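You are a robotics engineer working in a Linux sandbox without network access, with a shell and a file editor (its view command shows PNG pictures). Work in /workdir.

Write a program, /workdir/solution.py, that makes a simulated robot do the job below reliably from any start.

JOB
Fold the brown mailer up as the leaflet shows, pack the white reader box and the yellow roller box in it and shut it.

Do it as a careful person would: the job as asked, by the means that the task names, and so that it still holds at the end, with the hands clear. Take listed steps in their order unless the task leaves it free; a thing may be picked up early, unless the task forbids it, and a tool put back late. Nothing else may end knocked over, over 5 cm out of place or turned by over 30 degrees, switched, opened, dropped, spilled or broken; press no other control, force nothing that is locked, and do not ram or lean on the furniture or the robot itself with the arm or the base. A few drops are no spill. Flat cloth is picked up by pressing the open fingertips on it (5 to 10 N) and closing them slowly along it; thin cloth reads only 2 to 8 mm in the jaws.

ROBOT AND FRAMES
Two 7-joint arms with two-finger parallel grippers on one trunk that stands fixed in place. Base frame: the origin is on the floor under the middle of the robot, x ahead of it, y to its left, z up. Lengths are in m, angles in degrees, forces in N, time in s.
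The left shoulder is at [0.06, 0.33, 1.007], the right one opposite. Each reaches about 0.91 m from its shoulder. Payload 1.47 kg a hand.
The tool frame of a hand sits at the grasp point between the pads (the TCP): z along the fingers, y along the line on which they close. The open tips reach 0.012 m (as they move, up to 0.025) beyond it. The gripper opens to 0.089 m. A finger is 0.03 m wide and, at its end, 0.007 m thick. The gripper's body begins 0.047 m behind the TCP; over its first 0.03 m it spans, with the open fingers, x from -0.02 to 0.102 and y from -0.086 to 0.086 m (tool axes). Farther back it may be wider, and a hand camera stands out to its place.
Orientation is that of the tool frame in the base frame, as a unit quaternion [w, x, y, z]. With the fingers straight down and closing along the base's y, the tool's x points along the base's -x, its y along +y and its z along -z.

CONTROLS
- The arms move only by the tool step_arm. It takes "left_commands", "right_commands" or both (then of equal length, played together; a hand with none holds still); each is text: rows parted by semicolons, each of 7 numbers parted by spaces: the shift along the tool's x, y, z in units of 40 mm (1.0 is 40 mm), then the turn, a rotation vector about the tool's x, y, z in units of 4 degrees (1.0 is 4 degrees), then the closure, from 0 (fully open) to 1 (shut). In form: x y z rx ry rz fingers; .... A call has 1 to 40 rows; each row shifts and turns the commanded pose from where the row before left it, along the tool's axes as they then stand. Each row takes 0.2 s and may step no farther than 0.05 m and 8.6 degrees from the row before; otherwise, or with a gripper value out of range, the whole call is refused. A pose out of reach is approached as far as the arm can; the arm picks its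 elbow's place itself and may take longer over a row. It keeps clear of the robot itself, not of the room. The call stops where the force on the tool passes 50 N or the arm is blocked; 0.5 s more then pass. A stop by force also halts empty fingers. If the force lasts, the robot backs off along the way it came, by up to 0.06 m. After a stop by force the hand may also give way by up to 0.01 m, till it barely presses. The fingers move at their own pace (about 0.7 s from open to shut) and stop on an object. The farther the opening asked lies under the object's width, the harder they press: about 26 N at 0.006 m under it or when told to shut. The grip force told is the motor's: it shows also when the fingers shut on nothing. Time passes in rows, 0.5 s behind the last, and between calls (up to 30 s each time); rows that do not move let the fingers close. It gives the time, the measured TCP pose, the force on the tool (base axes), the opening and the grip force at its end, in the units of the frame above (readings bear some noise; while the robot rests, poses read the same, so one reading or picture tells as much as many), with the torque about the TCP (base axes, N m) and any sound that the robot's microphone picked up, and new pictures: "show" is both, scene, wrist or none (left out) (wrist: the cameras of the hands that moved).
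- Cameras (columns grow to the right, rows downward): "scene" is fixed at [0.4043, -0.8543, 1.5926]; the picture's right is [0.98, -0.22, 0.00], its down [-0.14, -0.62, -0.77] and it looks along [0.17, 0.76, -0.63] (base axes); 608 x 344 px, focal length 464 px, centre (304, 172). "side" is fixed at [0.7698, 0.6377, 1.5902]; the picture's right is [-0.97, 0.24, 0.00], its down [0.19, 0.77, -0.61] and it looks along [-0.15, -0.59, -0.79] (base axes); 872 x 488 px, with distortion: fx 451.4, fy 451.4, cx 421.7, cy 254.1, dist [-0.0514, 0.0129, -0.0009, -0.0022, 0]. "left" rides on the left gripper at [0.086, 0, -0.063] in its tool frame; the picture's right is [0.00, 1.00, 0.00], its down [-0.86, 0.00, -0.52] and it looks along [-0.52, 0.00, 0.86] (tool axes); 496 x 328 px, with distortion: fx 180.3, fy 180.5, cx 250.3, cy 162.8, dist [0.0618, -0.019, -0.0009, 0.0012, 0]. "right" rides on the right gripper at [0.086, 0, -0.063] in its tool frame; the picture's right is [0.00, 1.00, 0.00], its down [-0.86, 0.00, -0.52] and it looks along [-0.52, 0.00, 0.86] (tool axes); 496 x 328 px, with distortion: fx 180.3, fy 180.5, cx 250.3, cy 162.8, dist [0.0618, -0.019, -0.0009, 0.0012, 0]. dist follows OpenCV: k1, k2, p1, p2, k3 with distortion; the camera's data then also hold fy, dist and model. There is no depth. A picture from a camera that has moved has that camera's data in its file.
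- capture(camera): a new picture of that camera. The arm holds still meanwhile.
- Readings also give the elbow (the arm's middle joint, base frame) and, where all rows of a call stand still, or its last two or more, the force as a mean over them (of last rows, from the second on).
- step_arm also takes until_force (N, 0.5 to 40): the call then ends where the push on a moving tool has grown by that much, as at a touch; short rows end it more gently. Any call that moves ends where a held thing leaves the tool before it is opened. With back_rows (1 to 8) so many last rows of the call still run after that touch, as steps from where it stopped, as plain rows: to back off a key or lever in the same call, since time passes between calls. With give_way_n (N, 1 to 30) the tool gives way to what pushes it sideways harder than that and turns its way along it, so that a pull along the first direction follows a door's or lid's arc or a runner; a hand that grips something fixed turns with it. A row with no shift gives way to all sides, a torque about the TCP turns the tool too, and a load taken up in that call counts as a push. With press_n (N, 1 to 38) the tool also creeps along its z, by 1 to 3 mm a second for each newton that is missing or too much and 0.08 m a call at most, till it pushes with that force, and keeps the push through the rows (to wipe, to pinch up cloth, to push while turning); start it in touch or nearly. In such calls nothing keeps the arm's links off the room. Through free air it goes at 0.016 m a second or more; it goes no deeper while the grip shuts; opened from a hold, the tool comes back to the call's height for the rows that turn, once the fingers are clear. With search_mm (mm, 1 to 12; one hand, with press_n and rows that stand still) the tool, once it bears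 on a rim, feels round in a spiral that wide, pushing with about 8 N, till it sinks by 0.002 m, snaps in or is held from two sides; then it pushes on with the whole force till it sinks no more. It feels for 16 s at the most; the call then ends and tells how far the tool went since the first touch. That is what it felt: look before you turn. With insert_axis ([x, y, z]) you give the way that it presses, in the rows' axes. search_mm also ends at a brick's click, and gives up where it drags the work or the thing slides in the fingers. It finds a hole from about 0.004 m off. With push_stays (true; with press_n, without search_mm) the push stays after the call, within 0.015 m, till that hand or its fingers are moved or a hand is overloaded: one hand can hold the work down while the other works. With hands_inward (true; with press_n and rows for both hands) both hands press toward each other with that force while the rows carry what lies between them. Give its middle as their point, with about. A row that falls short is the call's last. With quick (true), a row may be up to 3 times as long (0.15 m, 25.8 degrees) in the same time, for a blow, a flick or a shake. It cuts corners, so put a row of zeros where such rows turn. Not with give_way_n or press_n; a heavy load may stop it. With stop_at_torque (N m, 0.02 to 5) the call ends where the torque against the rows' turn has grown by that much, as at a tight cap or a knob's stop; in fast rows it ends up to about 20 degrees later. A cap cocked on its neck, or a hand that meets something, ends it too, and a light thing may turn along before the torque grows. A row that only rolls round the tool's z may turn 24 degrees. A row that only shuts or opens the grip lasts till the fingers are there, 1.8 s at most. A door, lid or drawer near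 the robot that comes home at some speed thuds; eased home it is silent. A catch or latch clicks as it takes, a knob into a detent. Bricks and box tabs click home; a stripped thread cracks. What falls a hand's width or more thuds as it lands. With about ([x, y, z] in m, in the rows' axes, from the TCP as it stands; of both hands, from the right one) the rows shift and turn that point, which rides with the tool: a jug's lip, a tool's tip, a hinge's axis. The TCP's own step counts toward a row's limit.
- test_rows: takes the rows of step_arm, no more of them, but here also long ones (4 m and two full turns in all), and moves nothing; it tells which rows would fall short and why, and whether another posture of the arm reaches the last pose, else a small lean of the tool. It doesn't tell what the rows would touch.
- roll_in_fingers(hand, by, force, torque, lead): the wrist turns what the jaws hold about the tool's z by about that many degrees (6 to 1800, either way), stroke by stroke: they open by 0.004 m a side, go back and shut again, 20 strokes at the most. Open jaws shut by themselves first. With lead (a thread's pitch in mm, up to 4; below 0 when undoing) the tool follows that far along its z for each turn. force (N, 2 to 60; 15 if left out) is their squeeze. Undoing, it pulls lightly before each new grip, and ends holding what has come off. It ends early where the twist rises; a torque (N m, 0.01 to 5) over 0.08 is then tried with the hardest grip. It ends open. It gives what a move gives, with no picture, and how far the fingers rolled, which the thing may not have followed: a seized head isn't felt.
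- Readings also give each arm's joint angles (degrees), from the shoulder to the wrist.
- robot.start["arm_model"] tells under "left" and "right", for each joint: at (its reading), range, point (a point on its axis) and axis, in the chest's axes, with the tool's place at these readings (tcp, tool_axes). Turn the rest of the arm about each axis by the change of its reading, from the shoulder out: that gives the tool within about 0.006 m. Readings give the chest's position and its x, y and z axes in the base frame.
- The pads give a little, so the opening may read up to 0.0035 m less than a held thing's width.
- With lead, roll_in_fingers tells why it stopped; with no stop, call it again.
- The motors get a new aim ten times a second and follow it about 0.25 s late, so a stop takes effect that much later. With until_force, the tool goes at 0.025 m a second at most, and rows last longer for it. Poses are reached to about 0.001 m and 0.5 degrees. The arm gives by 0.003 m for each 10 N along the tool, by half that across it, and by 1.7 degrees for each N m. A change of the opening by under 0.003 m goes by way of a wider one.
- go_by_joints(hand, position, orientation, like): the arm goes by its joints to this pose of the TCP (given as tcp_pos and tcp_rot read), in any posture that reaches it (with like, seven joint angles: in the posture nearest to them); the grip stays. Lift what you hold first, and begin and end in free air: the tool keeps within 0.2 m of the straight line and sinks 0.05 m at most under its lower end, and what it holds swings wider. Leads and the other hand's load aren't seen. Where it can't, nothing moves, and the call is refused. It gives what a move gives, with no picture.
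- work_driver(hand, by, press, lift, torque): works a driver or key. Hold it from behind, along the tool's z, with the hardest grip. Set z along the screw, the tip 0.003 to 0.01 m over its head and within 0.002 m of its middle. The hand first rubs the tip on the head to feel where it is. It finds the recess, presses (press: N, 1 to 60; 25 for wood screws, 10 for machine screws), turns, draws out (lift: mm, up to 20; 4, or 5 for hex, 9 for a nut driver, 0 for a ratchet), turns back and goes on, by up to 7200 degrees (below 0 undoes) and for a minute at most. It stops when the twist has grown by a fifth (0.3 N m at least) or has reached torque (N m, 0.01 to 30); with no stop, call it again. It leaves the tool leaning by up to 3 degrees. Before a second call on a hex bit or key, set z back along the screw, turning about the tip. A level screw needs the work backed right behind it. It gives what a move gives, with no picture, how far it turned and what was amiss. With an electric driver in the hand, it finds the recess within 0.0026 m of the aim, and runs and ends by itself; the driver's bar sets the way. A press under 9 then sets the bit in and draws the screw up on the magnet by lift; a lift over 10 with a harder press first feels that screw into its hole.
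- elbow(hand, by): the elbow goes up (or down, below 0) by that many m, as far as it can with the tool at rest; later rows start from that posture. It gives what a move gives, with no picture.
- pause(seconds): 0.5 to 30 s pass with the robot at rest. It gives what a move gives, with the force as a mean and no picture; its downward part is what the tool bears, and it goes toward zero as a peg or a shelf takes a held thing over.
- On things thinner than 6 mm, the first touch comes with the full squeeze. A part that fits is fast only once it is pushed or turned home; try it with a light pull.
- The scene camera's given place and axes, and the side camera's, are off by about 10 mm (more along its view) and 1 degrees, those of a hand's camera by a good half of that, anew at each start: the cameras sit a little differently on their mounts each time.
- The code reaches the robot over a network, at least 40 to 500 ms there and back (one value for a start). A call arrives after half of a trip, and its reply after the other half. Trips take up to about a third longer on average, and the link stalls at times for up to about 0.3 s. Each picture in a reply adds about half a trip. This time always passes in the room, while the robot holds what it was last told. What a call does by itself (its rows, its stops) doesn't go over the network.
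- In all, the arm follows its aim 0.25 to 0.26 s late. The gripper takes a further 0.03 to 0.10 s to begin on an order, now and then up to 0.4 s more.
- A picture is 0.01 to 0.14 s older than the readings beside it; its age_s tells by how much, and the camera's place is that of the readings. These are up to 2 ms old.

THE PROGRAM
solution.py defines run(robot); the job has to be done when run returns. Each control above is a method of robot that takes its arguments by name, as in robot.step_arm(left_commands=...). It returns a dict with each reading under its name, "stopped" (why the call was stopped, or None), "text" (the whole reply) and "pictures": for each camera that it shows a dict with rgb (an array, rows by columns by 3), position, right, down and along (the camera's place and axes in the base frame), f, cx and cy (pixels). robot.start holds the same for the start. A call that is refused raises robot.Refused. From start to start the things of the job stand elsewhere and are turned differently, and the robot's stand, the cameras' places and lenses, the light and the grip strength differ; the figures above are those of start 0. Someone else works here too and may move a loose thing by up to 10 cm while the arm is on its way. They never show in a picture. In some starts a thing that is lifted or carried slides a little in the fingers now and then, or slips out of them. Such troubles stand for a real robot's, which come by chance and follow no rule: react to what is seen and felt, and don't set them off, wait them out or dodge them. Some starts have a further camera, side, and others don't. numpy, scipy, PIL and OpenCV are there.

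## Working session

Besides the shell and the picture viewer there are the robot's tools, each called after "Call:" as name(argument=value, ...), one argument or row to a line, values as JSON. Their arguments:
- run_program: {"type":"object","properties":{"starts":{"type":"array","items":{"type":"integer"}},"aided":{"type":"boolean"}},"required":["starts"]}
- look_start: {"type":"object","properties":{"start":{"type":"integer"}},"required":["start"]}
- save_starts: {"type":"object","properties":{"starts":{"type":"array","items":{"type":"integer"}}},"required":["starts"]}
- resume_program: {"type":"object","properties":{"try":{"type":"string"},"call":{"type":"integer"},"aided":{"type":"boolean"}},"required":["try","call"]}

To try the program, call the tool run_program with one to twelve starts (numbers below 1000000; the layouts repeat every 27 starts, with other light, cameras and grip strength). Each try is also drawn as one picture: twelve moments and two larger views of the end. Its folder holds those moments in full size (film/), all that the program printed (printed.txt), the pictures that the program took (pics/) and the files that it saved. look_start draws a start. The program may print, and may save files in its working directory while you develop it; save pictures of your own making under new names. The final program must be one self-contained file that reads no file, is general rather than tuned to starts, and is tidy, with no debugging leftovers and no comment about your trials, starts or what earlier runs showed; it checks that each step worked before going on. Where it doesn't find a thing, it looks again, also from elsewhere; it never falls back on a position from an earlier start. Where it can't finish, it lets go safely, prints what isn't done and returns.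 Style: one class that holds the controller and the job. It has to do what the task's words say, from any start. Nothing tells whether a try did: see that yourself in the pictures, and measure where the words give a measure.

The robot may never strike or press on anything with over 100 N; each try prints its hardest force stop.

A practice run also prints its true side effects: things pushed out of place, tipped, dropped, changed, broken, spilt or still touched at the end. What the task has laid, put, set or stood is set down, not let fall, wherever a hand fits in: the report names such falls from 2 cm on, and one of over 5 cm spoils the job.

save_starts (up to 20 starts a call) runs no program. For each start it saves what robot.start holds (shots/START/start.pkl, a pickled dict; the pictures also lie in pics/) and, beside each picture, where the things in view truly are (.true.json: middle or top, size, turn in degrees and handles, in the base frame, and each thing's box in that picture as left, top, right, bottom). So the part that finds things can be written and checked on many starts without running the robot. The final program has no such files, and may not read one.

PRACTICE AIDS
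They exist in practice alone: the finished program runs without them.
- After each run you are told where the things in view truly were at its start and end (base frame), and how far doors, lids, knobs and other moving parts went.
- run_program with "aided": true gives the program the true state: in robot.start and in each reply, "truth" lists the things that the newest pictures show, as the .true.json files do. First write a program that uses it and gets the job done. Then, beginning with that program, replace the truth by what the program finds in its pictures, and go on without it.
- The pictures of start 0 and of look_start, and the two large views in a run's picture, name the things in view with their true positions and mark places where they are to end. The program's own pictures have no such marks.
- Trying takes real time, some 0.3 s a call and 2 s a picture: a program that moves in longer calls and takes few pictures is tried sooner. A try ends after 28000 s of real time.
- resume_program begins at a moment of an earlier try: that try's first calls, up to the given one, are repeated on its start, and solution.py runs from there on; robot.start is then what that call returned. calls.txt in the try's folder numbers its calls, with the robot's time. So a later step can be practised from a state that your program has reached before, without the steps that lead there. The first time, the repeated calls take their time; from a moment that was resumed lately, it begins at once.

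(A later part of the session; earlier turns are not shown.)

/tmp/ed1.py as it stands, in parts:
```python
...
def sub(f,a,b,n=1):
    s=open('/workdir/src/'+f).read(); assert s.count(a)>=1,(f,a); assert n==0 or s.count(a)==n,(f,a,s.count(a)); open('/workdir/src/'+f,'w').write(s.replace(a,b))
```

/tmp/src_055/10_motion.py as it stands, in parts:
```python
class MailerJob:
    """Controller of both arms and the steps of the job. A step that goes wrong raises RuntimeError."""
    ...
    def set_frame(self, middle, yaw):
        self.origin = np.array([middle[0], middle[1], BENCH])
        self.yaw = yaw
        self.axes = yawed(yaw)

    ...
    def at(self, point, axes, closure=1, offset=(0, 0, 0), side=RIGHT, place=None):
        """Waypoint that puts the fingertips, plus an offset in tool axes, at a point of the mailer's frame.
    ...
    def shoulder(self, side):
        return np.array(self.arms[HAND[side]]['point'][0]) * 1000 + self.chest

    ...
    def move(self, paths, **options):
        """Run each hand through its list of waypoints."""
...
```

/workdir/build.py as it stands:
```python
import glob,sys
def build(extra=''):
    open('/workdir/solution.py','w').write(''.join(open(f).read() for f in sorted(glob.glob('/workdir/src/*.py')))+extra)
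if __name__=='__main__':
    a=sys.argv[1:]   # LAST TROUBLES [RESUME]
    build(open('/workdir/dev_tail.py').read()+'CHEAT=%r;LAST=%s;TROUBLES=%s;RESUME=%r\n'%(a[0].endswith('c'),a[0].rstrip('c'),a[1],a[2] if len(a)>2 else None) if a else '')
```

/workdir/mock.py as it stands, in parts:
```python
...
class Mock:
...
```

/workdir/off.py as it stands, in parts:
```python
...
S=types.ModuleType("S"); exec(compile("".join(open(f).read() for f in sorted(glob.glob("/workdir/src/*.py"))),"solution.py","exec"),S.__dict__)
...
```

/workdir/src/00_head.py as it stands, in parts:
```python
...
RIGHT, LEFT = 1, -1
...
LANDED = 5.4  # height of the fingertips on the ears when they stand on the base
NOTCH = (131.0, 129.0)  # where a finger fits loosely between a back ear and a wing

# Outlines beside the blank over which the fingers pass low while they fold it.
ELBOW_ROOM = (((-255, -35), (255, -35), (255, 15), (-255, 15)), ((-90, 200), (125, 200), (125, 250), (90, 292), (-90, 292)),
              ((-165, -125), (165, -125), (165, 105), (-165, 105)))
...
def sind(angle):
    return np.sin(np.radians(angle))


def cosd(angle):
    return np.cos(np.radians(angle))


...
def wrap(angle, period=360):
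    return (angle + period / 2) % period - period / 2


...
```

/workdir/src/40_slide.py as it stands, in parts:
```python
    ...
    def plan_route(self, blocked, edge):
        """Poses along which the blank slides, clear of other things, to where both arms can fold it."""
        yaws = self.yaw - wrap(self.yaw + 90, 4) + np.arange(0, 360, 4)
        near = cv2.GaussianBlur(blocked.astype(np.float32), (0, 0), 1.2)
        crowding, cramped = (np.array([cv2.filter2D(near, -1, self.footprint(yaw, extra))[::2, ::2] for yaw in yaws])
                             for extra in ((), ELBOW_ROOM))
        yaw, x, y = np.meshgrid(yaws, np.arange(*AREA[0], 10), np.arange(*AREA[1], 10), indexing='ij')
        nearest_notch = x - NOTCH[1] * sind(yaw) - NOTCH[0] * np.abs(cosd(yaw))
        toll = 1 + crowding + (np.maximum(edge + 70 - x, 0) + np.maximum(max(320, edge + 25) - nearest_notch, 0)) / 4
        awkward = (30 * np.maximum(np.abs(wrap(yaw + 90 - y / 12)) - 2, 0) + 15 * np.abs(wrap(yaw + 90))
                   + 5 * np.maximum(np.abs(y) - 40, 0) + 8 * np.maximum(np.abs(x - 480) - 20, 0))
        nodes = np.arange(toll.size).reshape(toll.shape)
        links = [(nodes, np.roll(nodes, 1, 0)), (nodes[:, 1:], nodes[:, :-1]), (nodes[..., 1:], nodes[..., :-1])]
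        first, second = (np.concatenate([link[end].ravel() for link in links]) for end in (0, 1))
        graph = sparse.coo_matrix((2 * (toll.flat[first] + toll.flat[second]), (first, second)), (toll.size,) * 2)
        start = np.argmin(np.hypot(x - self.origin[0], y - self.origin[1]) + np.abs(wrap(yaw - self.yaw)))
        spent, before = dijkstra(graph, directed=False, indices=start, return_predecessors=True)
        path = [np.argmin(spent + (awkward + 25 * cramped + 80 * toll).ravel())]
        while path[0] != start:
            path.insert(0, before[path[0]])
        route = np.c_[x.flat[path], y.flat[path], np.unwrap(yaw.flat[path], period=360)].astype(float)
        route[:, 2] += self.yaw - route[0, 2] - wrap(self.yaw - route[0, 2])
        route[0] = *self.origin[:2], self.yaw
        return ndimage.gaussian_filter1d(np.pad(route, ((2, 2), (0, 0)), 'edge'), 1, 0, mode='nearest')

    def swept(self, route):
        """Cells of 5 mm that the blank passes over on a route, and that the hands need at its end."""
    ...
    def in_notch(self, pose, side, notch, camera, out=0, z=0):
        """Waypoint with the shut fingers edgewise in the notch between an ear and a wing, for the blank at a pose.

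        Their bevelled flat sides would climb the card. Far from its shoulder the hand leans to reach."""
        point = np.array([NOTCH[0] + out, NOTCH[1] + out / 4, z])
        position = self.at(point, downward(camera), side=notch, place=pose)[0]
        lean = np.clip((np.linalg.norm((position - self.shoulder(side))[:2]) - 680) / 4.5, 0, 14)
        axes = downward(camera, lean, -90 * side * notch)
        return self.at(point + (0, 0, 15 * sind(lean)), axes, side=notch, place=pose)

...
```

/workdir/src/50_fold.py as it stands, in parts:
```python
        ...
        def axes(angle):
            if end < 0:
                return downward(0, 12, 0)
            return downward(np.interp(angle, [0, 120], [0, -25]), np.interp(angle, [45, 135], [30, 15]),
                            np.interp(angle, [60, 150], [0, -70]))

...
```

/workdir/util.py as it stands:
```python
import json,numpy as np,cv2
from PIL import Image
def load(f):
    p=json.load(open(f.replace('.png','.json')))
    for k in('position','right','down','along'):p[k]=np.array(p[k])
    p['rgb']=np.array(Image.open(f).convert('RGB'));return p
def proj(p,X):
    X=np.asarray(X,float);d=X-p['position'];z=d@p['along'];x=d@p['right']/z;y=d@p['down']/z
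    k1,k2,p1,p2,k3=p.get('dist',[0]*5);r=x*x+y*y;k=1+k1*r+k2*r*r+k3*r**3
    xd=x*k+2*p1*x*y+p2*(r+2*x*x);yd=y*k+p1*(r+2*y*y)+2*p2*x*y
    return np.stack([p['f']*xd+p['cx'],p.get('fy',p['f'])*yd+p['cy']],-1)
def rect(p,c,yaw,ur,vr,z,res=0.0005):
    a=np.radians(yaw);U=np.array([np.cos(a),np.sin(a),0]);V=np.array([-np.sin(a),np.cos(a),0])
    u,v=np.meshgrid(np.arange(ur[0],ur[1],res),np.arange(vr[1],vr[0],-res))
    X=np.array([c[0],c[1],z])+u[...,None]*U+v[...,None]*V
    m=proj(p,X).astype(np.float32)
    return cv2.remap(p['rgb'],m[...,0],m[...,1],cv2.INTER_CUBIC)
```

```bash
cd /workdir && cat src/50_fold.py src/90_run.py
```

```text
    # ---------------------------------------------------------------- taking and giving up holds

    def bearing(self, side):
        """Bearing of the hand's camera: 0 is outward, away from the other arm, and 90 straight ahead."""
        x, y, _ = self.aim[side][1][:, 0]
        return np.degrees(np.arctan2(x, -side * y))

    def station(self, side, camera, out=200):
        """Waypoint high up beside the mailer, from where the hand sees it. The camera cannot face its own shoulder."""
        if -125 < camera < -20:
            camera = -125 if camera < -65 else -20
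        return self.at((out, -30, 210), downward(camera), self.closure[side], side=side, place=(*self.origin[:2], -90))

    def park(self, side, out=200):
        self.move({side: [self.station(side, self.bearing(side), out)]})

    def ready(self, side, camera):
        """Go to the station with the camera on a bearing."""
        if np.linalg.norm(self.aim[side][0] - self.station(side, camera)[0]) > 80:
            self.park(side)
        self.swing(side, self.station(side, camera))

    def release(self, side):
        """Stop pressing, open the jaws a little, back out along the fingers and go to the station."""
        position, axes = self.pose(side)
        if self.opening(side) > JAWS * (1 - self.closure[side]) + 1.2:
            width = min(self.opening(side) + 28, JAWS)
            self.move({side: [(position, axes, self.closure[side])] + [(position, axes, closure_for(width))] * 2})
            if self.opening(side) < width - 14:
                self.move({side: [(position, axes, closure_for(min(width + 10, JAWS)))] * 4})
        if position[2] < BENCH + 200:
            self.move({side: [(position - back * axes[:, 2], axes, self.closure[side]) for back in (0, 85)]})
        self.holds[side] = None
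        self.park(side)

    def hold_flat(self, point, axes, closure, newtons, want=None):
        """Pin the card to the bench with both fingertips of the left hand."""
        height = 6.5 + 15 * abs(axes[2, 0]) + (JAWS * (1 - closure) / 2 + 4.6) * abs(axes[2, 1])
        self.move({LEFT: [self.at((*point, height + rise), axes, closure) for rise in (60, 40, 25, 12, 5, 0)]})
        self.press(LEFT, newtons, 8, want)
        self.holds[LEFT], self.angle['base'] = 'flat', 0

    def on_front_wall(self, side, radius, closure, angle=75):
        return self.at((50, -WALL_V - radius * cosd(angle), HINGE_Z + radius * sind(angle)),
                       downward(0, 90 - angle, -90), closure, side=side)

    def hold_front_wall(self, side, newtons):
        """Grip the raised front wall from above, and press the mailer down by it."""
        if self.holds[side] != 'front wall':
            self.ready(side, 0)
            self.look()
            angle = np.clip(self.angle['front wall'], 60, 90)
            self.move({side: [self.on_front_wall(side, radius, 0.55, angle) for radius in (120, 90, 60, 40, 18)]
                       + [self.on_front_wall(side, 18, closure) for closure in (0.8, 1, 1)]})
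            if not 1.2 < self.opening(side) < 6:
                raise RuntimeError('the %s hand missed the front wall' % HAND[side])
            self.holds[side], self.angle['front wall'] = 'front wall', 75
        if newtons:
            self.press(side, newtons)

    def hold_side_wall(self, side):
        """Grip a finished side wall from above, and press the mailer down by it."""
        if self.holds[side] != 'side wall':
            self.ready(side, -90)
            self.look()
            self.move({side: [self.at((RIM_U, -22 - 0.3 * (z - 42), z), downward(-90, 18, -90), closure, side=side)
                              for z, closure in ((110, 0.7), (80, 0.7), (60, 0.7), (42, 0.7), (42, 1), (42, 1))]})
            if not 6 < self.opening(side) < 14:
                raise RuntimeError('the %s hand missed the side wall' % HAND[side])
            self.press(side, 18)
            self.holds[side] = 'side wall'

    # ---------------------------------------------------------------- front and back wall

    def lift_front_edge(self):
        """Push against the blank's front edge with the narrow side of the fingers, and lift it by friction."""
        def at_edge(out, z):
            return self.at((35, -WALL_V - out, z), downward(90, 1, 90), 1, NARROW)

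        self.move({RIGHT: [at_edge(out, z) for out, z in ((74, 60), (72, 15), (69, 6), (66, 1.2))]})
        self.settle(RIGHT, 0.4, NARROW)
        self.push(RIGHT, 15, (0, 1, 0), [self.here(RIGHT)] * 7)
        radius = -WALL_V - self.tip(RIGHT, NARROW)[1]
        if abs(radius - 60) > 7:
            raise RuntimeError('the finger missed the front edge')
        self.strokes(RIGHT, [at_edge(*swung(angle, min(radius, 61) - 9 + angle / 14))
                             for angle in (*range(3, 25, 3), *range(28, 57, 4))], [at_edge(*swung(56, 70))])
        self.move({RIGHT: [at_edge(90, 90)]})

    def fold_front_wall(self):
        """Lift the front wall by its edge, then get under it and bend it far over, so that it stays up."""
        def behind(angle, radius, u=80, lean=None):
            out, height = swung(angle, radius)
            lean = lean or np.interp(angle, [115, 150], [35, 17])
            return self.at((u, -WALL_V - out, height), downward(90, lean, -90), 1, NARROW)

        self.ready(LEFT, 90)
        self.ready(RIGHT, 90)
        self.move({LEFT: [self.at((-15, 24, 130), downward(90, 15, 90), 0)],
                   RIGHT: [self.at((60, -130, 130), downward(90))]})
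        if self.look('front wall') and self.angle['front wall'] < 5:
            self.place_blank()
            return self.fold_front_wall()
        self.hold_flat((-15, 24), downward(90, 20, 90), 0, 38, (0, 6))
        self.look()
        for _ in range(4):
            if self.angle['front wall'] >= 16:
                break
            self.lift_front_edge()
            self.look('front wall')
        else:
            raise RuntimeError('the finger keeps slipping off the front edge')
        self.strokes(RIGHT, [behind(30, 82, 50, 15), behind(15, 76)]
                     + [behind(angle, 52) for angle in (*range(20, 141, 10), 149)],
                     [behind(angle, 54) for angle in range(135, 70, -15)] + [behind(75, 92)])
        self.angle['front wall'] = 75
        self.ready(RIGHT, 0)
        self.check(front_wall=62)

    def start_back_crease(self):
        """Pin the back wall and swing the base up by the front wall and down again, which leaves the lid raised."""
        def swinging(angle):
            grip = self.turned(self.on_front_wall(RIGHT, 18, 1), (0, WALL_V, HINGE_Z), (-1, 0, 0), angle)
            crease = 0, WALL_V - 2 * WALL_V * cosd(angle), HINGE_Z + 2 * WALL_V * sind(angle)
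            return self.turned(grip, crease, (1, 0, 0), 0.5 * angle)

        if not self.holds[LEFT]:
            self.ready(LEFT, 90)
            self.ready(RIGHT, 0)
            self.look('base', 'back wall')
            if self.angle['back wall'] >= 14:
                return
        self.move({LEFT: [self.here(LEFT, (0, 0, 30))]})
        self.hold_flat((-30, 92), downward(90, 18, 90), 0, 30)
        self.hold_front_wall(RIGHT, 0)
        self.strokes(RIGHT, [swinging(angle) for angle in range(2, 59, 4)], [swinging(angle) for angle in (50, 42, 34, 27)])
        self.release(LEFT)
        self.move({RIGHT: [swinging(angle) for angle in range(24, -1, -4)]})
        self.angle['back wall'] = 20
        self.ready(LEFT, 0)
        self.check(back_wall=14)

    def fold_back_wall(self):
        """Pin the left side flap, reach under the raised lid and bend the back wall far over with it."""
        low, high = sideways((0.77, 0, 0.64), (-1, 0, 0)), sideways((0.88, 0.15, 0.45), (-0.3, 0, 1))

        def behind(angle, radius, u, axes):
            out, height = swung(angle, radius)
            return self.at(touching((u, WALL_V + out, height), (0, -sind(angle), cosd(angle)), axes)
                           + CARD / 2 * np.array([0, -sind(angle), cosd(angle)]), axes)

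        def over(angle):
            axes = blend(high, downward(180, 28, 45), np.interp(angle, [95, 135], [0, 1]))
            return behind(angle, np.interp(angle, [75, 95, 115, 135, 145], [180, 150, 100, 60, 52]), 62, axes)

        self.ready(LEFT, 0)
        if not self.holds[RIGHT]:
            self.look('base', 'back wall')
        self.hold_flat((-205, 0), downward(180, 5, 180), 0.2, 25, (0, 0))
        self.release(RIGHT)
        self.look()
        self.ready(RIGHT, 150)
        self.strokes(RIGHT, [self.at((u, 228, z), low) for u, z in ((190, 130), (150, 90), (115, 50), (100, 34), (76, 33))],
                     [behind(angle, 182, 66, blend(low, high, min((angle - 18) / 24, 1))) for angle in range(25, 66, 10)]
                     + [over(angle) for angle in (*range(75, 136, 10), 140, 145, 149)],
                     [over(angle) for angle in range(145, 64, -10)] + [self.at((200, 130, 170), high)])
        self.angle['back wall'] = 71
        self.move({RIGHT: [self.station(RIGHT, 180, 230)]})
        self.ready(RIGHT, 0)
        self.release(LEFT)
        self.check(back_wall=60)

    # ---------------------------------------------------------------- ears

    def fold_ear(self, side, end):
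        """Sweep an ear of the back wall (end 1) or the front wall (end -1) far in."""
        height = 20 if end > 0 else 16

        def axes(angle):
            if end < 0:
                return downward(0, 12, 0)
            return downward(np.interp(angle, [0, 120], [0, -25]), np.interp(angle, [45, 135], [30, 15]),
                            np.interp(angle, [60, 150], [0, -70]))

        def behind(angle, shift=(0, 0, 0), lean=None):
            radius = np.interp(angle, [0, 60, 100], [52, 45, 38] if end > 0 else [46, 40, 36])
            lean = lean or (np.interp(angle, [0, 90, 150], [0, 8, 20]) if end > 0 else 15)
            wall = WALL_V + height * sind(lean) / cosd(lean)
            point = EAR_U + radius * cosd(angle), end * (wall - radius * sind(angle)), height
            return self.at(touching(point, (-sind(angle), -end * cosd(angle), 0), axes(angle)) + shift,
                           axes(angle), side=side)

        room = 14 if end > 0 else -30
        self.strokes(side, [behind(0, (u, room, z), 15) for u, z in ((60, 90), (25, 45), (0, 0))],
                     [behind(angle) for angle in (*range(0, 136, 15), 152)],
                     [behind(angle) for angle in (130, 110, 90, 70)] + [behind(70, (45, -5 * end, 70))])

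    def fold_ears(self, side):
        if self.holds[side]:
            self.release(side)
        self.ready(side, 0)
        self.hold_front_wall(-side, 15)
        self.look()
        names = HAND[side] + ' front ear', HAND[side] + ' back ear'
        for name, end in zip(names, (-1, 1)):
            if self.angle[name] < 62:
                self.fold_ear(side, end)
                self.angle[name] = 76
        self.park(side)
        self.check(**{name: 62 for name in names}, back_wall=52)

    # ---------------------------------------------------------------- side walls

    def under_flap(self, side, v, point, lean=35, camera=180, depth=14):
        """Waypoint that sets the fingers' side, so far up from their tips, against a point given by u and z."""
        u, z = point + heading(-lean) * (15 * abs(cosd(camera)) + 11.5 * abs(sind(camera)))
        return self.at((u, v, z), downward(camera, lean, 0), 1, (0, 0, -depth), side)

    @staticmethod
    def flap_end(angle, tilt=0):
        """u and z of the end of a straight side flap, with the mailer tipped up on that side by the tilt."""
        return np.array([-SIDE_U, HINGE_Z]) + 2 * SIDE_U * heading(tilt) + STRIP * heading(tilt + angle)

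    def raise_side(self, side):
        """Tip the mailer by its front wall, get a finger under a side flap and bend it up, so that it stays raised."""
        def under(point, lean=35, depth=14):
            return self.under_flap(side, -10, point, lean, 180, depth)

        def lifting(angle):
            return under(self.flap_end(angle), np.interp(angle, [40, 85], [35, 0]), np.interp(angle, [50, 80], [14, 22]))

        def tipped(tilt):
            return self.turned(self.on_front_wall(-side, 18, 1), (-side * SIDE_U, 0, 0), (0, -side, 0), tilt)

        if self.holds[side]:
            self.release(side)
        self.ready(side, 180)
        self.hold_front_wall(-side, 0)
        self.move({side: [under(np.array([245, 120]))]})
        self.look()
        self.move({-side: [tipped(tilt) for tilt in np.linspace(0, 9, 6)]})
        self.move({side: [under(self.flap_end(0, 9) + gap, depth=28) for gap in ((20, 10), (10, -3), (0, 0))]})
        shares = np.linspace(0.1, 1, 10)
        self.move({side: [under(self.flap_end(40 * share, 9 * (1 - share)), depth=28 - 14 * share) for share in shares],
                   -side: [tipped(9 * (1 - share)) for share in shares]})
        self.strokes(side, [lifting(angle) for angle in range(45, 96, 5)], [lifting(angle) for angle in range(85, 34, -10)]
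                     + [under(self.flap_end(35) + (35, 10)), under(np.array([245, 170]))])
        name = HAND[side] + ' outer wall'
        self.angle[name] = 42
        self.check(**{name: 28})

    def on_ears(self, side, u, v, z, closure):
        return self.at((u, v, z), downward(-90, 9, -90), closure, side=side)

    def straddle_ears(self, side, v, z):
        """Come down astride of the tips of two ears that flare out, draw them in and go on down to a height."""
        high = max(z, 27)
        self.move({side: [self.on_ears(side, 102, v, high + rise, 0.6) for rise in (60, 30, 10, 0)]
                   + [self.on_ears(side, u, v, high, closure) for u, closure in ((100, 0.7), (97, 0.8), (94, 0.9))]
                   + [self.on_ears(side, 91.5, v, height, 0.9) for height in np.linspace(high, z + 1, 3)]})
        self.settle(side, z)

    def pinch_ears(self, side, newtons=0):
        if newtons:
            self.push(side, newtons, (0, 0, -1), [self.here(side, closure=1)] * 3, push_stays=True)
        else:
            self.move({side: [self.here(side, closure=1)] * 2})
        if not 1.2 < self.opening(side) < 7:
            raise RuntimeError('the %s hand missed the ears' % HAND[side])
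        self.holds[side] = 'ears'

    def drag_ears(self, side):
        """Pull pinched ears down till the fingers stand on the base. An ear that is down already slides in the jaws."""
        self.press(side, 38, 14)
        for _ in range(3):
            if self.tip(side)[2] < LANDED + 1.5:
                return
            self.push(side, 38, (0, 0, -1), [self.here(side)] * 10, push_stays=True)
        raise RuntimeError('the %s ears do not come down' % HAND[side])

    def ease_ears(self, side, rise):
        """Let pinched ears come up a little, so that the walls no longer lean inward."""
        u, v, z = self.tip(side) * (side, 1, 1)
        self.move({side: [self.on_ears(side, u, v, height, 1) for height in (z, z + rise / 2)]})
        self.settle(side, z + rise)

    def leave_ears(self, side):
        u, v, z = self.tip(side) * (side, 1, 1)
        self.move({side: [self.on_ears(side, u, v, z + 1, closure) for closure in (self.closure[side], 0.91)]
                   + [self.on_ears(side, 93, v, height, 0.91) for height in np.linspace(z + 2, 50, 4)]
                   + [self.on_ears(side, 96, v, 62, 0.8), self.on_ears(side, 100, v, 110, 0.75)]})
        self.holds[side] = None
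        self.angle.update({HAND[side] + ' front ear': 86, HAND[side] + ' back ear': 82})

    def square_walls(self):
        """Hold the front wall upright and pull the back wall up by the right ears; then the left ears keep them so.

        Neither may lean inward, where it or a wing of the lid would be in the way of the side flaps."""
        if not self.holds[LEFT]:
            self.raise_sunken_flaps()
        self.ready(RIGHT, -90)
        self.hold_front_wall(LEFT, 0)
        self.move({RIGHT: [self.on_ears(RIGHT, 125, -30, 150, 0.6), self.on_ears(RIGHT, 102, 6.5, 110, 0.6)],
                   LEFT: [self.on_front_wall(LEFT, 18, 1, angle) for angle in (80, 85, 91)]})
        self.press(LEFT, 10, 5)
        self.angle.update({'front wall': 91, 'right front ear': 86, 'left front ear': 86})
        self.look('back wall')
        self.straddle_ears(RIGHT, 6.5, min(LANDED + (93.5 - self.angle['back wall']) / EAR_GAIN, 34))
        self.pinch_ears(RIGHT)
        self.drag_ears(RIGHT)
        self.ease_ears(RIGHT, 3.5)
        self.angle.update({'front wall': 90, 'back wall': 88, 'right front ear': 90, 'right back ear': 90,
                           'left back ear': 83, 'right outer wall': 27, 'left outer wall': 32})
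        self.release(LEFT)
        self.ready(LEFT, -90)
        self.move({LEFT: [self.on_ears(LEFT, 110, -50, 140, 0.6), self.on_ears(LEFT, 102, 1, 110, 0.6)]})
        self.check(back_wall=76)
        if self.angle['back wall'] < 86:
            self.pull_up_back_wall()
        else:
            self.straddle_ears(LEFT, 1, LANDED + 3)
            self.press(LEFT, 20)
        self.pinch_ears(LEFT, 22)
        self.leave_ears(RIGHT)
        self.park(RIGHT)
        self.angle.update({'back wall': 88, 'left front ear': 92, 'left back ear': 92, 'left outer wall': 25})
        self.check(back_wall=85)

    def pull_up_back_wall(self):
        """Drag the left ears down too, by what the back wall still lacks, and let the right ones ease both walls."""
        self.straddle_ears(LEFT, 1, LANDED + (92.5 - self.angle['back wall']) / EAR_GAIN)
        self.pinch_ears(LEFT)
        self.move({RIGHT: [self.here(RIGHT, closure=0.91)]})
        self.drag_ears(LEFT)
        self.pinch_ears(RIGHT)
        self.push(LEFT, 20, (0, 0, -1), [self.here(LEFT, closure=0.9)] * 3, push_stays=True)
        self.ease_ears(RIGHT, 3)

    def raise_sunken_flaps(self):
        for side in HAND:
            self.ready(side, 180)
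        self.look('left outer wall', 'right outer wall')
        for side in (LEFT, RIGHT):
            if self.angle[HAND[side] + ' outer wall'] < 30:
                self.raise_side(side)
        if self.holds[RIGHT]:
            self.release(RIGHT)

    def roll_side(self, side):
        """Stand a side flap up, roll it over the ears between the open jaws and push its tabs into their slots."""
        def raising(angle):
            return self.under_flap(side, -30, self.flap_end(angle), np.interp(angle, [40, 80], [35, 0]),
                                   np.interp(angle, [60, 90], [180, 270]), np.interp(angle, [10, 25, 50, 80], [9, 14, 14, 22]))

        def astride(point, width, gap, depth=0.0):
            return self.at((point[0], -30, point[1]), downward(-90), closure_for(width), (0, width / 2 + gap, -depth), side)

        def bending(angle, radius, width, gap, depth=0.0):
            point = np.array([SIDE_U, HINGE_Z + OUTER]) + radius * heading(90 + angle) + 1.25 * heading(angle)
            return astride(point, width, gap, depth)

        def folding(angle, radius):
            point = np.array([SIDE_U - TOP, HINGE_Z + OUTER]) + radius * heading(90 + angle) + 1.25 * heading(angle)
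            return astride(point, 100 - point[0], 0)

        def closing(width, z):
            return self.at((100.5 - width / 2, -30, z), downward(-90), closure_for(width), side=side)

        self.ready(side, 180)
        self.move({side: [self.under_flap(side, -30, np.array([245, 150]))]})
        self.look(HAND[side] + ' outer wall')
        start = np.clip(self.angle[HAND[side] + ' outer wall'], 15, 35) - 5
        self.move({side: [self.shifted(raising(start), (side * out, 0, rise)) for out, rise in ((30, 45), (18, 22))]})
        self.move({side: [raising(angle) for angle in np.linspace(start, 90, 16)]}, until_force=14)
        if self.reading['stopped']:
            raise RuntimeError('the %s flap cannot be stood up' % HAND[side])
        self.clicks = 0
        self.strokes(side, [bending(angle, 47, 0, 11.5, 7.5) for angle in range(5, 46, 5)],
                     [bending(45 + 4.5 * step, 44 + step / 2, 6.5 * step, 6) for step in range(1, 11)],
                     [folding(angle, 48 if angle < 130 else 50) for angle in range(100, 141, 10)]
                     + [closing(42, 20), closing(38, 11)],
                     [closing(*step) for step in ((31, 10), (26, 11), (21, 13), (17, 15), (13, 17), (10, 19))])
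        self.latch(side)
        self.angle.update({HAND[side] + ' ' + name: angle for name, angle in (
            ('outer wall', 90), ('wall top', 85), ('inner wall', 95), ('front ear', 90), ('back ear', 90))})

    def latch(self, side):
        """Drag the rolled wall down between the jaws, and press on its top, till both tabs have clicked."""
        def above(z, closure):
            return self.at((RIM_U, -30, z), downward(-90), closure, side=side)

        for _ in range(3):
            self.move({side: [above(20, 1)] * 2})
            if not 6 < self.opening(side) < 13:
                raise RuntimeError('the %s wall is not rolled in' % HAND[side])
            self.press(side, 34, 10)
            self.move({side: [above(20, 1), above(20, 0.75), above(20, 0.75), above(75, 0.75)]})
            if self.clicks < 2:
                self.move({side: [above(75, 1)] * 2 + [above(RIM_Z + 3, 1)]})
                self.press(side, 25)
                self.move({side: [above(75, 1)]})
            if self.clicks >= 2:
                self.move({side: [self.here(side, (0, -10, 50))]})
                return self.park(side)
            self.move({side: [above(75, 0.7)] * 2 + [above(45, 0.7), above(20, 0.7)]})
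        raise RuntimeError('the tabs of the %s wall did not click' % HAND[side])

    def roll_right_side(self):
        if self.holds[LEFT] != 'ears':
            self.square_walls()
        self.roll_side(RIGHT)

    def roll_left_side(self):
        self.hold_side_wall(RIGHT)
        if self.holds[LEFT]:
            self.leave_ears(LEFT)
        self.roll_side(LEFT)
        self.release(RIGHT)

    # ---------------------------------------------------------------- the job

    def stages(self):
        return [
            ('place the blank', self.place_blank),
            ('fold up the front wall', self.fold_front_wall),
            ('start the back crease', self.start_back_crease),
            ('fold up the back wall', self.fold_back_wall),
            ('fold in the right ears', self.fold_ears, RIGHT),
            ('fold in the left ears', self.fold_ears, LEFT),
            ('raise the left side flap', self.raise_side, LEFT),
            ('raise the right side flap', self.raise_side, RIGHT),
            ('stand the walls upright', self.square_walls),
            ('roll in the right wall', self.roll_right_side),
            ('roll in the left wall', self.roll_left_side),
            *(('pack the ' + name, self.pack, name) for name in GOODS),
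            ('fold the tuck flap', self.fold_tuck_flap),
            ('fold the right wing', self.fold_wing, RIGHT),
            ('fold the left wing', self.fold_wing, LEFT),
            ('shut the lid', self.shut_lid),
        ]

    def let_go(self):
        """Take both hands off the work and up to their stations."""
        for side in sorted(HAND, key=lambda side: self.holds[side] is not None):
            try:
                self.release(side)
            except (RuntimeError, self.robot.Refused) as trouble:
                print('While letting go:', trouble)
        if self.angle['right inner wall'] < 60:
            for name in PANELS:
                self.angle[name] = min([self.angle[name]] + [rest for end, rest in RESTS.items() if name.endswith(end)])

    def attempt(self, what, stage, *arguments):
        """Carry out a stage; after a mishap let go and begin it again. Tells whether it has worked."""
        for _ in range(3):
            try:
                stage(*arguments)
                return True
            except (RuntimeError, self.robot.Refused) as trouble:
                print('Trying to %s: %s' % (what, trouble))
                self.let_go()
        return False

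    def run(self):
        stages = self.stages()
        for index, stage in enumerate(stages):
            if not self.attempt(*stage):
                print('Not done:', ', '.join(stage[0] for stage in stages[index:]))
                return
        print('The mailer is folded, packed and shut.')


def run(robot):
    MailerJob(robot).run()
```

```bash
cd /workdir && cat m4.py && cat dev_tail.py && cat /tmp/ed1.py
```

```text
import sys; from m3 import *
def go2(a):
    j,r=mk(*a); out=[]; j4={}
    j.tip=lambda s,o=(0,0,0),t=j.tip:(np.array([t(s,o)[0],-116.5,t(s,o)[2]]) if sys._getframe(1).f_code.co_name=='lift_front_edge' else np.array([*t(s,o)[:2],5.]) if sys._getframe(1).f_code.co_name in('drag_ears',) else t(s,o))
    for n,*k in ST:
        r.log.clear(); getattr(j,n)(*k)
        e=max(r.log,key=lambda l:l[2]); c=min(r.log,key=lambda l:min(l[1][:2])); x=min(min(l[1][4:]) for l in r.log)
        for l in r.log:
            for h in l[3]:
                if l[3][h][3]<j4.get(h,(999,))[0]: j4[h]=(round(l[3][h][3]),l[0])
        if e[2]>.001: out.append('IK%.0f@%s'%(e[2]*1000,e[0]))
        if min(c[1][:2])<5: out.append('C%.0f@%s'%(min(c[1][:2]),c[0]))
        if x<-215: out.append('X%.0f@%s'%(x,n))
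    return a,j4,out
if __name__=='__main__':
    import multiprocessing as mp
    with mp.Pool(2) as p:
        for r in p.imap(go2,eval(sys.argv[1])): print(r,flush=True)


# ---- development harness
import pickle, json, os, sys, time
np.set_printoptions(suppress=True, precision=1, linewidth=200)
class Quit(BaseException): pass
class Spy:
    def __init__(s, r): s.r = r; s.Refused = r.Refused; s.start = r.start; s.T = {}; s.new = {}
    def __getattr__(s, n):
        def f(**k):
            rep = getattr(s.r, n)(**k); t = rep.get('truth')
            if t is not None:
                for x in (t['things'] if isinstance(t, dict) else t): s.T[x['name']] = s.new[x['name']] = x
            return rep
        return f
LOG = open('log.txt', 'w'); RAW = open('raw.txt', 'w')
def log(*a): print(*a, file=LOG, flush=True)
def short(n): return ''.join(w[0] for w in n.split()) if ' ' in n else n
class Dev(MailerJob):
    q = 0
    def where(s):
        f = sys._getframe(2)
        while f.f_code.co_name in ('move', 'push', 'press', 'settle', 'park', 'ready', 'check', 'carry', 'note', 'swing', 'strokes'): f = f.f_back
        return '%s:%d' % (f.f_code.co_name, f.f_lineno)
    def true(s): return {n[13:]: x['now'] for n, x in s.robot.new.items() if 'now' in x and n.startswith('brown mailer')}
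    def note(s, r):
        super().note(r); w = s.where()
        ex = [l[:170] for l in r['text'].split('\n') if 'reach' in l or l.startswith('heard') or 'stopped' in l]
        log('%6.1f' % r['clock'], w, *[f'{HAND[h][0].upper()} {s.tip(h)} {s.opening(h):.0f} F{s.force(h)}' for h in HAND],
            'G%.0f,%.0f' % (r['right_grip_force'], r['left_grip_force']), ' '.join('%s%.0f' % (short(n), a) for n, a in s.true().items() if abs(a) > .5), *['\n   !! ' + e for e in ex])
        s.robot.new.clear(); print(r['clock'], w, r['text'], file=RAW, flush=True)
    def fit(s, *a, **k):
        r = super().fit(*a, **k); s.q = max(s.q, r[1]); return r
    def look(s, *f):
        w = s.where(); s.robot.new.clear(); before = s.state()
        moved = False; s.q = 0
        try: moved = super().look(*f); return moved
        except RuntimeError:
            if not (CHEAT and s.robot.new): raise
            return False
        finally:
            m = s.robot.new.get('brown mailer'); T = s.true()
            e = 'no truth (%.1f %.1f %.1f)' % (*s.origin[:2], s.yaw) if m is None else 'err %s %.1f at %.0f %.0f %.1f tilt %s' % ((s.axes.T @ (s.origin - np.array(m['centre']) * 1000))[:2], wrap(s.yaw - m['yaw']), *s.origin[:2], s.yaw, m['tilt'])
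            log('  LOOK', w, 'q%.2f' % s.q, e, ' '.join('%s%s%.0f/%s' % ('*' * (n in f), short(n), a, '%.0f' % T[n] if n in T else '') for n, a in s.angle.items() if n in f or (abs(a - T[n]) > 2 if n in T else False)))
            pickle.dump((before, s.state(), T, m, f, s.mount, s.reading['clock']), open('look_%05.1f.pkl' % s.reading['clock'], 'wb'))
            if CHEAT:
                if m is not None and m['tilt'] < 2 and (np.abs(s.origin[:2] - np.array(m['centre'][:2]) * 1000).max() > 3 or abs(wrap(s.yaw - m['yaw'])) > 1.6):
                    s.set_frame(np.array(m['centre'][:2]) * 1000, m['yaw']); log('   CHEAT pose')
                if m is not None and abs(s.angle['base'] - m['tilt']) > 4: s.angle['base'] = m['tilt']
                for n in T:
                    if abs(s.angle[n] - T[n]) > 6: s.angle[n] = T[n]
    def find_box(s, n, v):
        b = super().find_box(n, v); t = s.robot.T.get(n, {}); log('  BOX', n, b, t.get('centre'), t.get('yaw')); return b
    def choose_grasp(s, b):
        r = super().choose_grasp(b); log('  GRASP', r); return r
    def plan_route(s, b, e):
        r = super().plan_route(b, e); log('  ROUTE', e, r[0], r[-1], len(r)); pickle.dump((b, e, r, s.state(), s.mount), open('route.pkl', 'wb')); return r
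    def attempt(s, what, *a):
        i = [x[0] for x in s.stages()].index(what)
        if i < s.first: return True
        if i > LAST: raise Quit
        log('== STAGE', i, what, s.reading['clock'])
        pickle.dump({k: v for k, v in s.__dict__.items() if k not in ('robot', 'reading')} | dict(first=i), open('stage%d.pkl' % i, 'wb'))
        return super().attempt(what, *a)
    def let_go(s):
        log('== TROUBLE', repr(sys.exc_info()[1])); s.troubles += 1
        if s.troubles > TROUBLES: raise Quit
        super().let_go()
def run(robot):
    spy = Spy(robot)
    if RESUME:
        j = Dev.__new__(Dev); j.__dict__.update(pickle.load(open(RESUME, 'rb'))); j.robot = spy; j.reading = robot.start
    else:
        j = Dev(spy); j.first = 0
    j.troubles = 0
    try: j.run()
    except Quit: print('quit at', j.reading['clock'])
import re
def sub(f,a,b,n=1):
    s=open('/workdir/src/'+f).read(); assert s.count(a)>=1,(f,a); assert n==0 or s.count(a)==n,(f,a,s.count(a)); open('/workdir/src/'+f,'w').write(s.replace(a,b))
```

```bash
cd /workdir && cat > /tmp/e.py <<'EOF'
exec(open('/tmp/ed1.py').read())
sub('40_slide.py', """        awkward = (30 * np.maximum(np.abs(wrap(yaw + 90 - y / 12)) - 2, 0) + 15 * np.abs(wrap(yaw + 90))
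                   + 5 * np.maximum(np.abs(y) - 40, 0) + 8 * np.maximum(np.abs(x - 480) - 20, 0))
""", """        awkward = 30 * np.maximum(np.abs(wrap(yaw + 90)) - 2, 0) + 8 * np.maximum(np.abs(x - 470) - 30, 0)
        awkward += 3 * np.maximum(np.abs(y - 20) - 50, 0)
        for side, (u, v) in FARTHEST_WRIST.items():
            stretch = np.hypot(x + u * cosd(yaw) - v * sind(yaw) - self.shoulder(side)[0],
                               y + u * sind(yaw) + v * cosd(yaw) - self.shoulder(side)[1])
            awkward += 25 * np.maximum(stretch - EASY_REACH, 0)
""")
sub('00_head.py', """NOTCH = (131.0, 129.0)  # where a finger fits loosely between a back ear and a wing
""", """NOTCH = (131.0, 129.0)  # where a finger fits loosely between a back ear and a wing
FARTHEST_WRIST = {RIGHT: (270, 228), LEFT: (-30, 176)}  # u and v of each wrist when its arm is most stretched
EASY_REACH = 675.0  # level distance from a shoulder to its wrist
""")
sub('40_slide.py', """        return self.at(point + (0, 0, 15 * sind(lean)), axes, side=notch, place=pose)""", """        return self.at(point + (0, 0, 15 * sind(lean)), axes, side=notch, place=pose)""")
sub('50_fold.py', """            self.move({side: [(position - back * axes[:, 2], axes, self.closure[side]) for back in (0, 85)]})
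""", """            way = np.array([0, 0, 1]) if self.holds[side] == 'flat' else -axes[:, 2]
            self.move({side: [(position + back * way, axes, self.closure[side]) for back in (0, 85)]})
""")
EOF
python /tmp/e.py; ls runs/*/route.pkl | awk -F/ '{print $2}' | tr '\n' ' '; cat m3.py | head -60
```

```text
043_start1 043_start13 043_start2 043_start5 044_start13 044_start2 044_start20 044_start25 044_start5 045_start13 045_start20 046_start13 047_start13 047_start2 047_start25 048_start0 048_start1 048_start3 048_start6 048_start7 048_start8 050_start0 050_start20 050_start26 050_start7 050_start9 056_start0 056_start11 056_start17 056_start19 056_start26 056_start7 057_start0 057_start20 057_start26 057_start7 058_start0 058_start20 058_start26 058_start7 060_start27 060_start31 060_start34 060_start36 060_start47 060_start53 import sys; from off import *
from mock import Mock
def mk(x,y,yaw,verbose=False):
    r=Mock(verbose=verbose); j=S.MailerJob(r); j.set_frame((x,y),yaw)
    j.look=lambda *a:j.angle.update({n:max(j.angle[n],20) for n in a if n=='front wall' and j.holds[-1]}); j.check=lambda **k:None
    j.opening=lambda s:(j.reading[S.HAND[s]+'_opening']*1000 if j.closure[s]<1 else 9 if sys._getframe(1).f_code.co_name in('latch','hold_side_wall') else 3)
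    j.settle=lambda *a:None
    n=j.note
    def note(r): n(r); j.clicks+=1
    j.note=note
    for s in S.HAND: j.swing(s,j.station(s,0))
    r.log.clear(); return j,r
ST=[('fold_front_wall',),('start_back_crease',),('fold_back_wall',),('fold_ears',1),('fold_ears',-1),('raise_side',-1),('raise_side',1),('square_walls',),('roll_right_side',),('roll_left_side',),('fold_tuck_flap',),('fold_wing',1),('fold_wing',-1),('shut_lid',)]
def go(a,verbose=False):
    j,r=mk(*a,verbose); out=[]
    for n,*k in ST:
        r.log.clear(); t=r.t; getattr(j,n)(*k)
        e=max(r.log,key=lambda l:l[2]); c=min(r.log,key=lambda l:min(l[1][:2])); x=min(min(l[1][4:]) for l in r.log)
        if e[2]>.001: out.append('IK%.0f@%s'%(e[2]*1000,e[0]))
        if min(c[1][:2])<8: out.append('C%.0f@%s'%(min(c[1][:2]),c[0]))
        if x<215: out.append('X%.0f@%s'%(x,n))
    return a,round(r.t),out
if __name__=='__main__':
    if len(sys.argv)>1: print(go(tuple(map(float,sys.argv[1:4])),len(sys.argv)>4))
```

```bash
cd /workdir && python build.py && cat off.py | head -30; cat > rt.py <<'EOF'
import sys,pickle,glob; from off import *
from mock import Mock
seen=set()
for f in sorted(glob.glob('runs/*/route.pkl'),reverse=True):
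    n=int(f.split('start')[1].split('/')[0])%27
    if n in seen: continue
    try: b,e,r,st,m=pickle.load(open(f,'rb'))
    except Exception as x: continue
    seen.add(n)
    j=S.MailerJob(Mock()); j.set_frame(r[0][:2],r[0][2]); R=j.plan_route(b,e)
    sw=j.swept(R)
    print(f.split('/')[1],n,'edge',e,r[0].round(),'old',r[-1].round(),'new',R[-1].round(),len(R),'overlap',(sw&(b>.5)).sum(),flush=True)
EOF
python rt.py
```

```text
import sys,glob,time,pickle; sys.path.insert(0,'/workdir')
import types,numpy as np, cv2
S=types.ModuleType("S"); exec(compile("".join(open(f).read() for f in sorted(glob.glob("/workdir/src/*.py"))),"solution.py","exec"),S.__dict__)
from util import load
from layouts import things
from mock import Mock
np.set_printoptions(suppress=True,precision=2,linewidth=200)
def job(): return S.MailerJob(Mock(verbose=False))
def views(j,files): return [j.view(f[:-4].split('_')[-1],load(f)) for f in files]
def draw(j,v,st,k=2):
    im=cv2.resize(v['rgb'][...,::-1],None,fx=k,fy=k,interpolation=cv2.INTER_CUBIC)
    P=j.project(v,j.rims(st)[0])
    for p in P: cv2.circle(im,tuple(np.int32((p+.5)*k)),0,(0,0,255),-1)
    r=j.match_outline(v,st,2)
    if r is not None:
        for p,w in zip(r[3],r[4]): cv2.circle(im,tuple(np.int32((p+.5)*k)),1,(0,255,0),-1)
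    return im
060_start53 26 edge 445.0 [525.  72. -84.] old [525.  72. -84.] new [510. 100. -94.] 11 overlap 0
060_start47 20 edge 250.0 [407.  22. -85.] old [410.  30. -86.] new [410.  30. -86.] 6 overlap 0
060_start36 9 edge 350.0 [409. -46. -88.] old [410. -40. -90.] new [410. -40. -90.] 6 overlap 0
060_start34 7 edge 345.0 [502. -21. -91.] old [502. -21. -91.] new [470. -20. -94.] 9 overlap 0
060_start31 4 edge 345.0 [497.  28. -92.] old [500.  20. -90.] new [497.  28. -92.] 5 overlap 0
060_start27 0 edge 395.0 [503.  81. -81.] old [503.  81. -81.] new [470.  90. -90.] 11 overlap 0
056_start19 19 edge 395.0 [ 536.   54. -102.] old [500.  20. -90.] new [490.  50. -90.] 13 overlap 0
056_start17 17 edge 395.0 [ 538.   66. -116.] old [460.  50. -90.] new [500.  60. -98.] 14 overlap 0
056_start11 11 edge 395.0 [514.  21. -70.] old [500.  20. -90.] new [490.  20. -90.] 12 overlap 0
048_start8 8 edge 245.0 [ 347.  -19. -106.] old [390.  -0. -90.] new [390.  -0. -90.] 15 overlap 0
048_start6 6 edge 295.0 [410.  93. -71.] old [440.  40. -86.] new [440.  70. -90.] 15 overlap 0
048_start3 3 edge 345.0 [ 461.   -8. -109.] old [460.  10. -90.] new [440.  10. -90.] 14 overlap 0
048_start1 1 edge 245.0 [ 383.  -59. -111.] old [420. -40. -90.] new [420. -40. -90.] 16 overlap 0
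047_start25 25 edge 345.0 [459.  56. -90.] old [460.  20. -90.] new [440.  60. -90.] 7 overlap 0
047_start2 2 edge 395.0 [508. -13. -93.] old [500. -10. -90.] new [480. -10. -90.] 9 overlap 0
047_start13 13 edge 295.0 [ 469.   31. -121.] old [440. -50. -94.] new [440. -60. -90.] 25 overlap 0
044_start5 5 edge 300.0 [491. 137. 157.] old [460.  70. 266.] new [450.  70. 266.] 45 overlap 0
```

```bash
cd /workdir && cat > /tmp/e.py <<'EOF'
exec(open('/tmp/ed1.py').read())
sub('40_slide.py', "np.argmin(spent + (awkward", "np.argmin(spent + 120 * (spent > 0) + (awkward")
EOF
python /tmp/e.py; python m4.py "[(510,100,-94),(500,60,-98),(470,90,-90),(497,28,-92),(390,0,-90),(440,-60,-90),(470,-20,-94),(420,-40,-90)]"; python build.py 99 2
```

```text
((510, 100, -94), {'left': (68, 'strokes:351'), 'right': (64, 'strokes:351')}, [])
((500, 60, -98), {'left': (65, 'strokes:351'), 'right': (79, 'strokes:351')}, [])
((470, 90, -90), {'left': (88, 'release:887'), 'right': (72, 'strokes:351')}, [])
((497, 28, -92), {'left': (69, 'release:887'), 'right': (70, 'strokes:351')}, [])
((390, 0, -90), {'left': (98, 'release:887'), 'right': (101, 'strokes:351')}, [])
((440, -60, -90), {'left': (74, 'release:887'), 'right': (88, 'strokes:351')}, [])
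((470, -20, -94), {'left': (68, 'hold_flat:894'), 'right': (84, 'strokes:351')}, [])
((420, -40, -90), {'left': (84, 'release:887'), 'right': (94, 'strokes:351')}, [])
```

```bash
cd /workdir && sed -i 's/EASY_REACH = 675.0/EASY_REACH = 680.0/' src/00_head.py && python build.py 99 2
```

```text
(no output)
```

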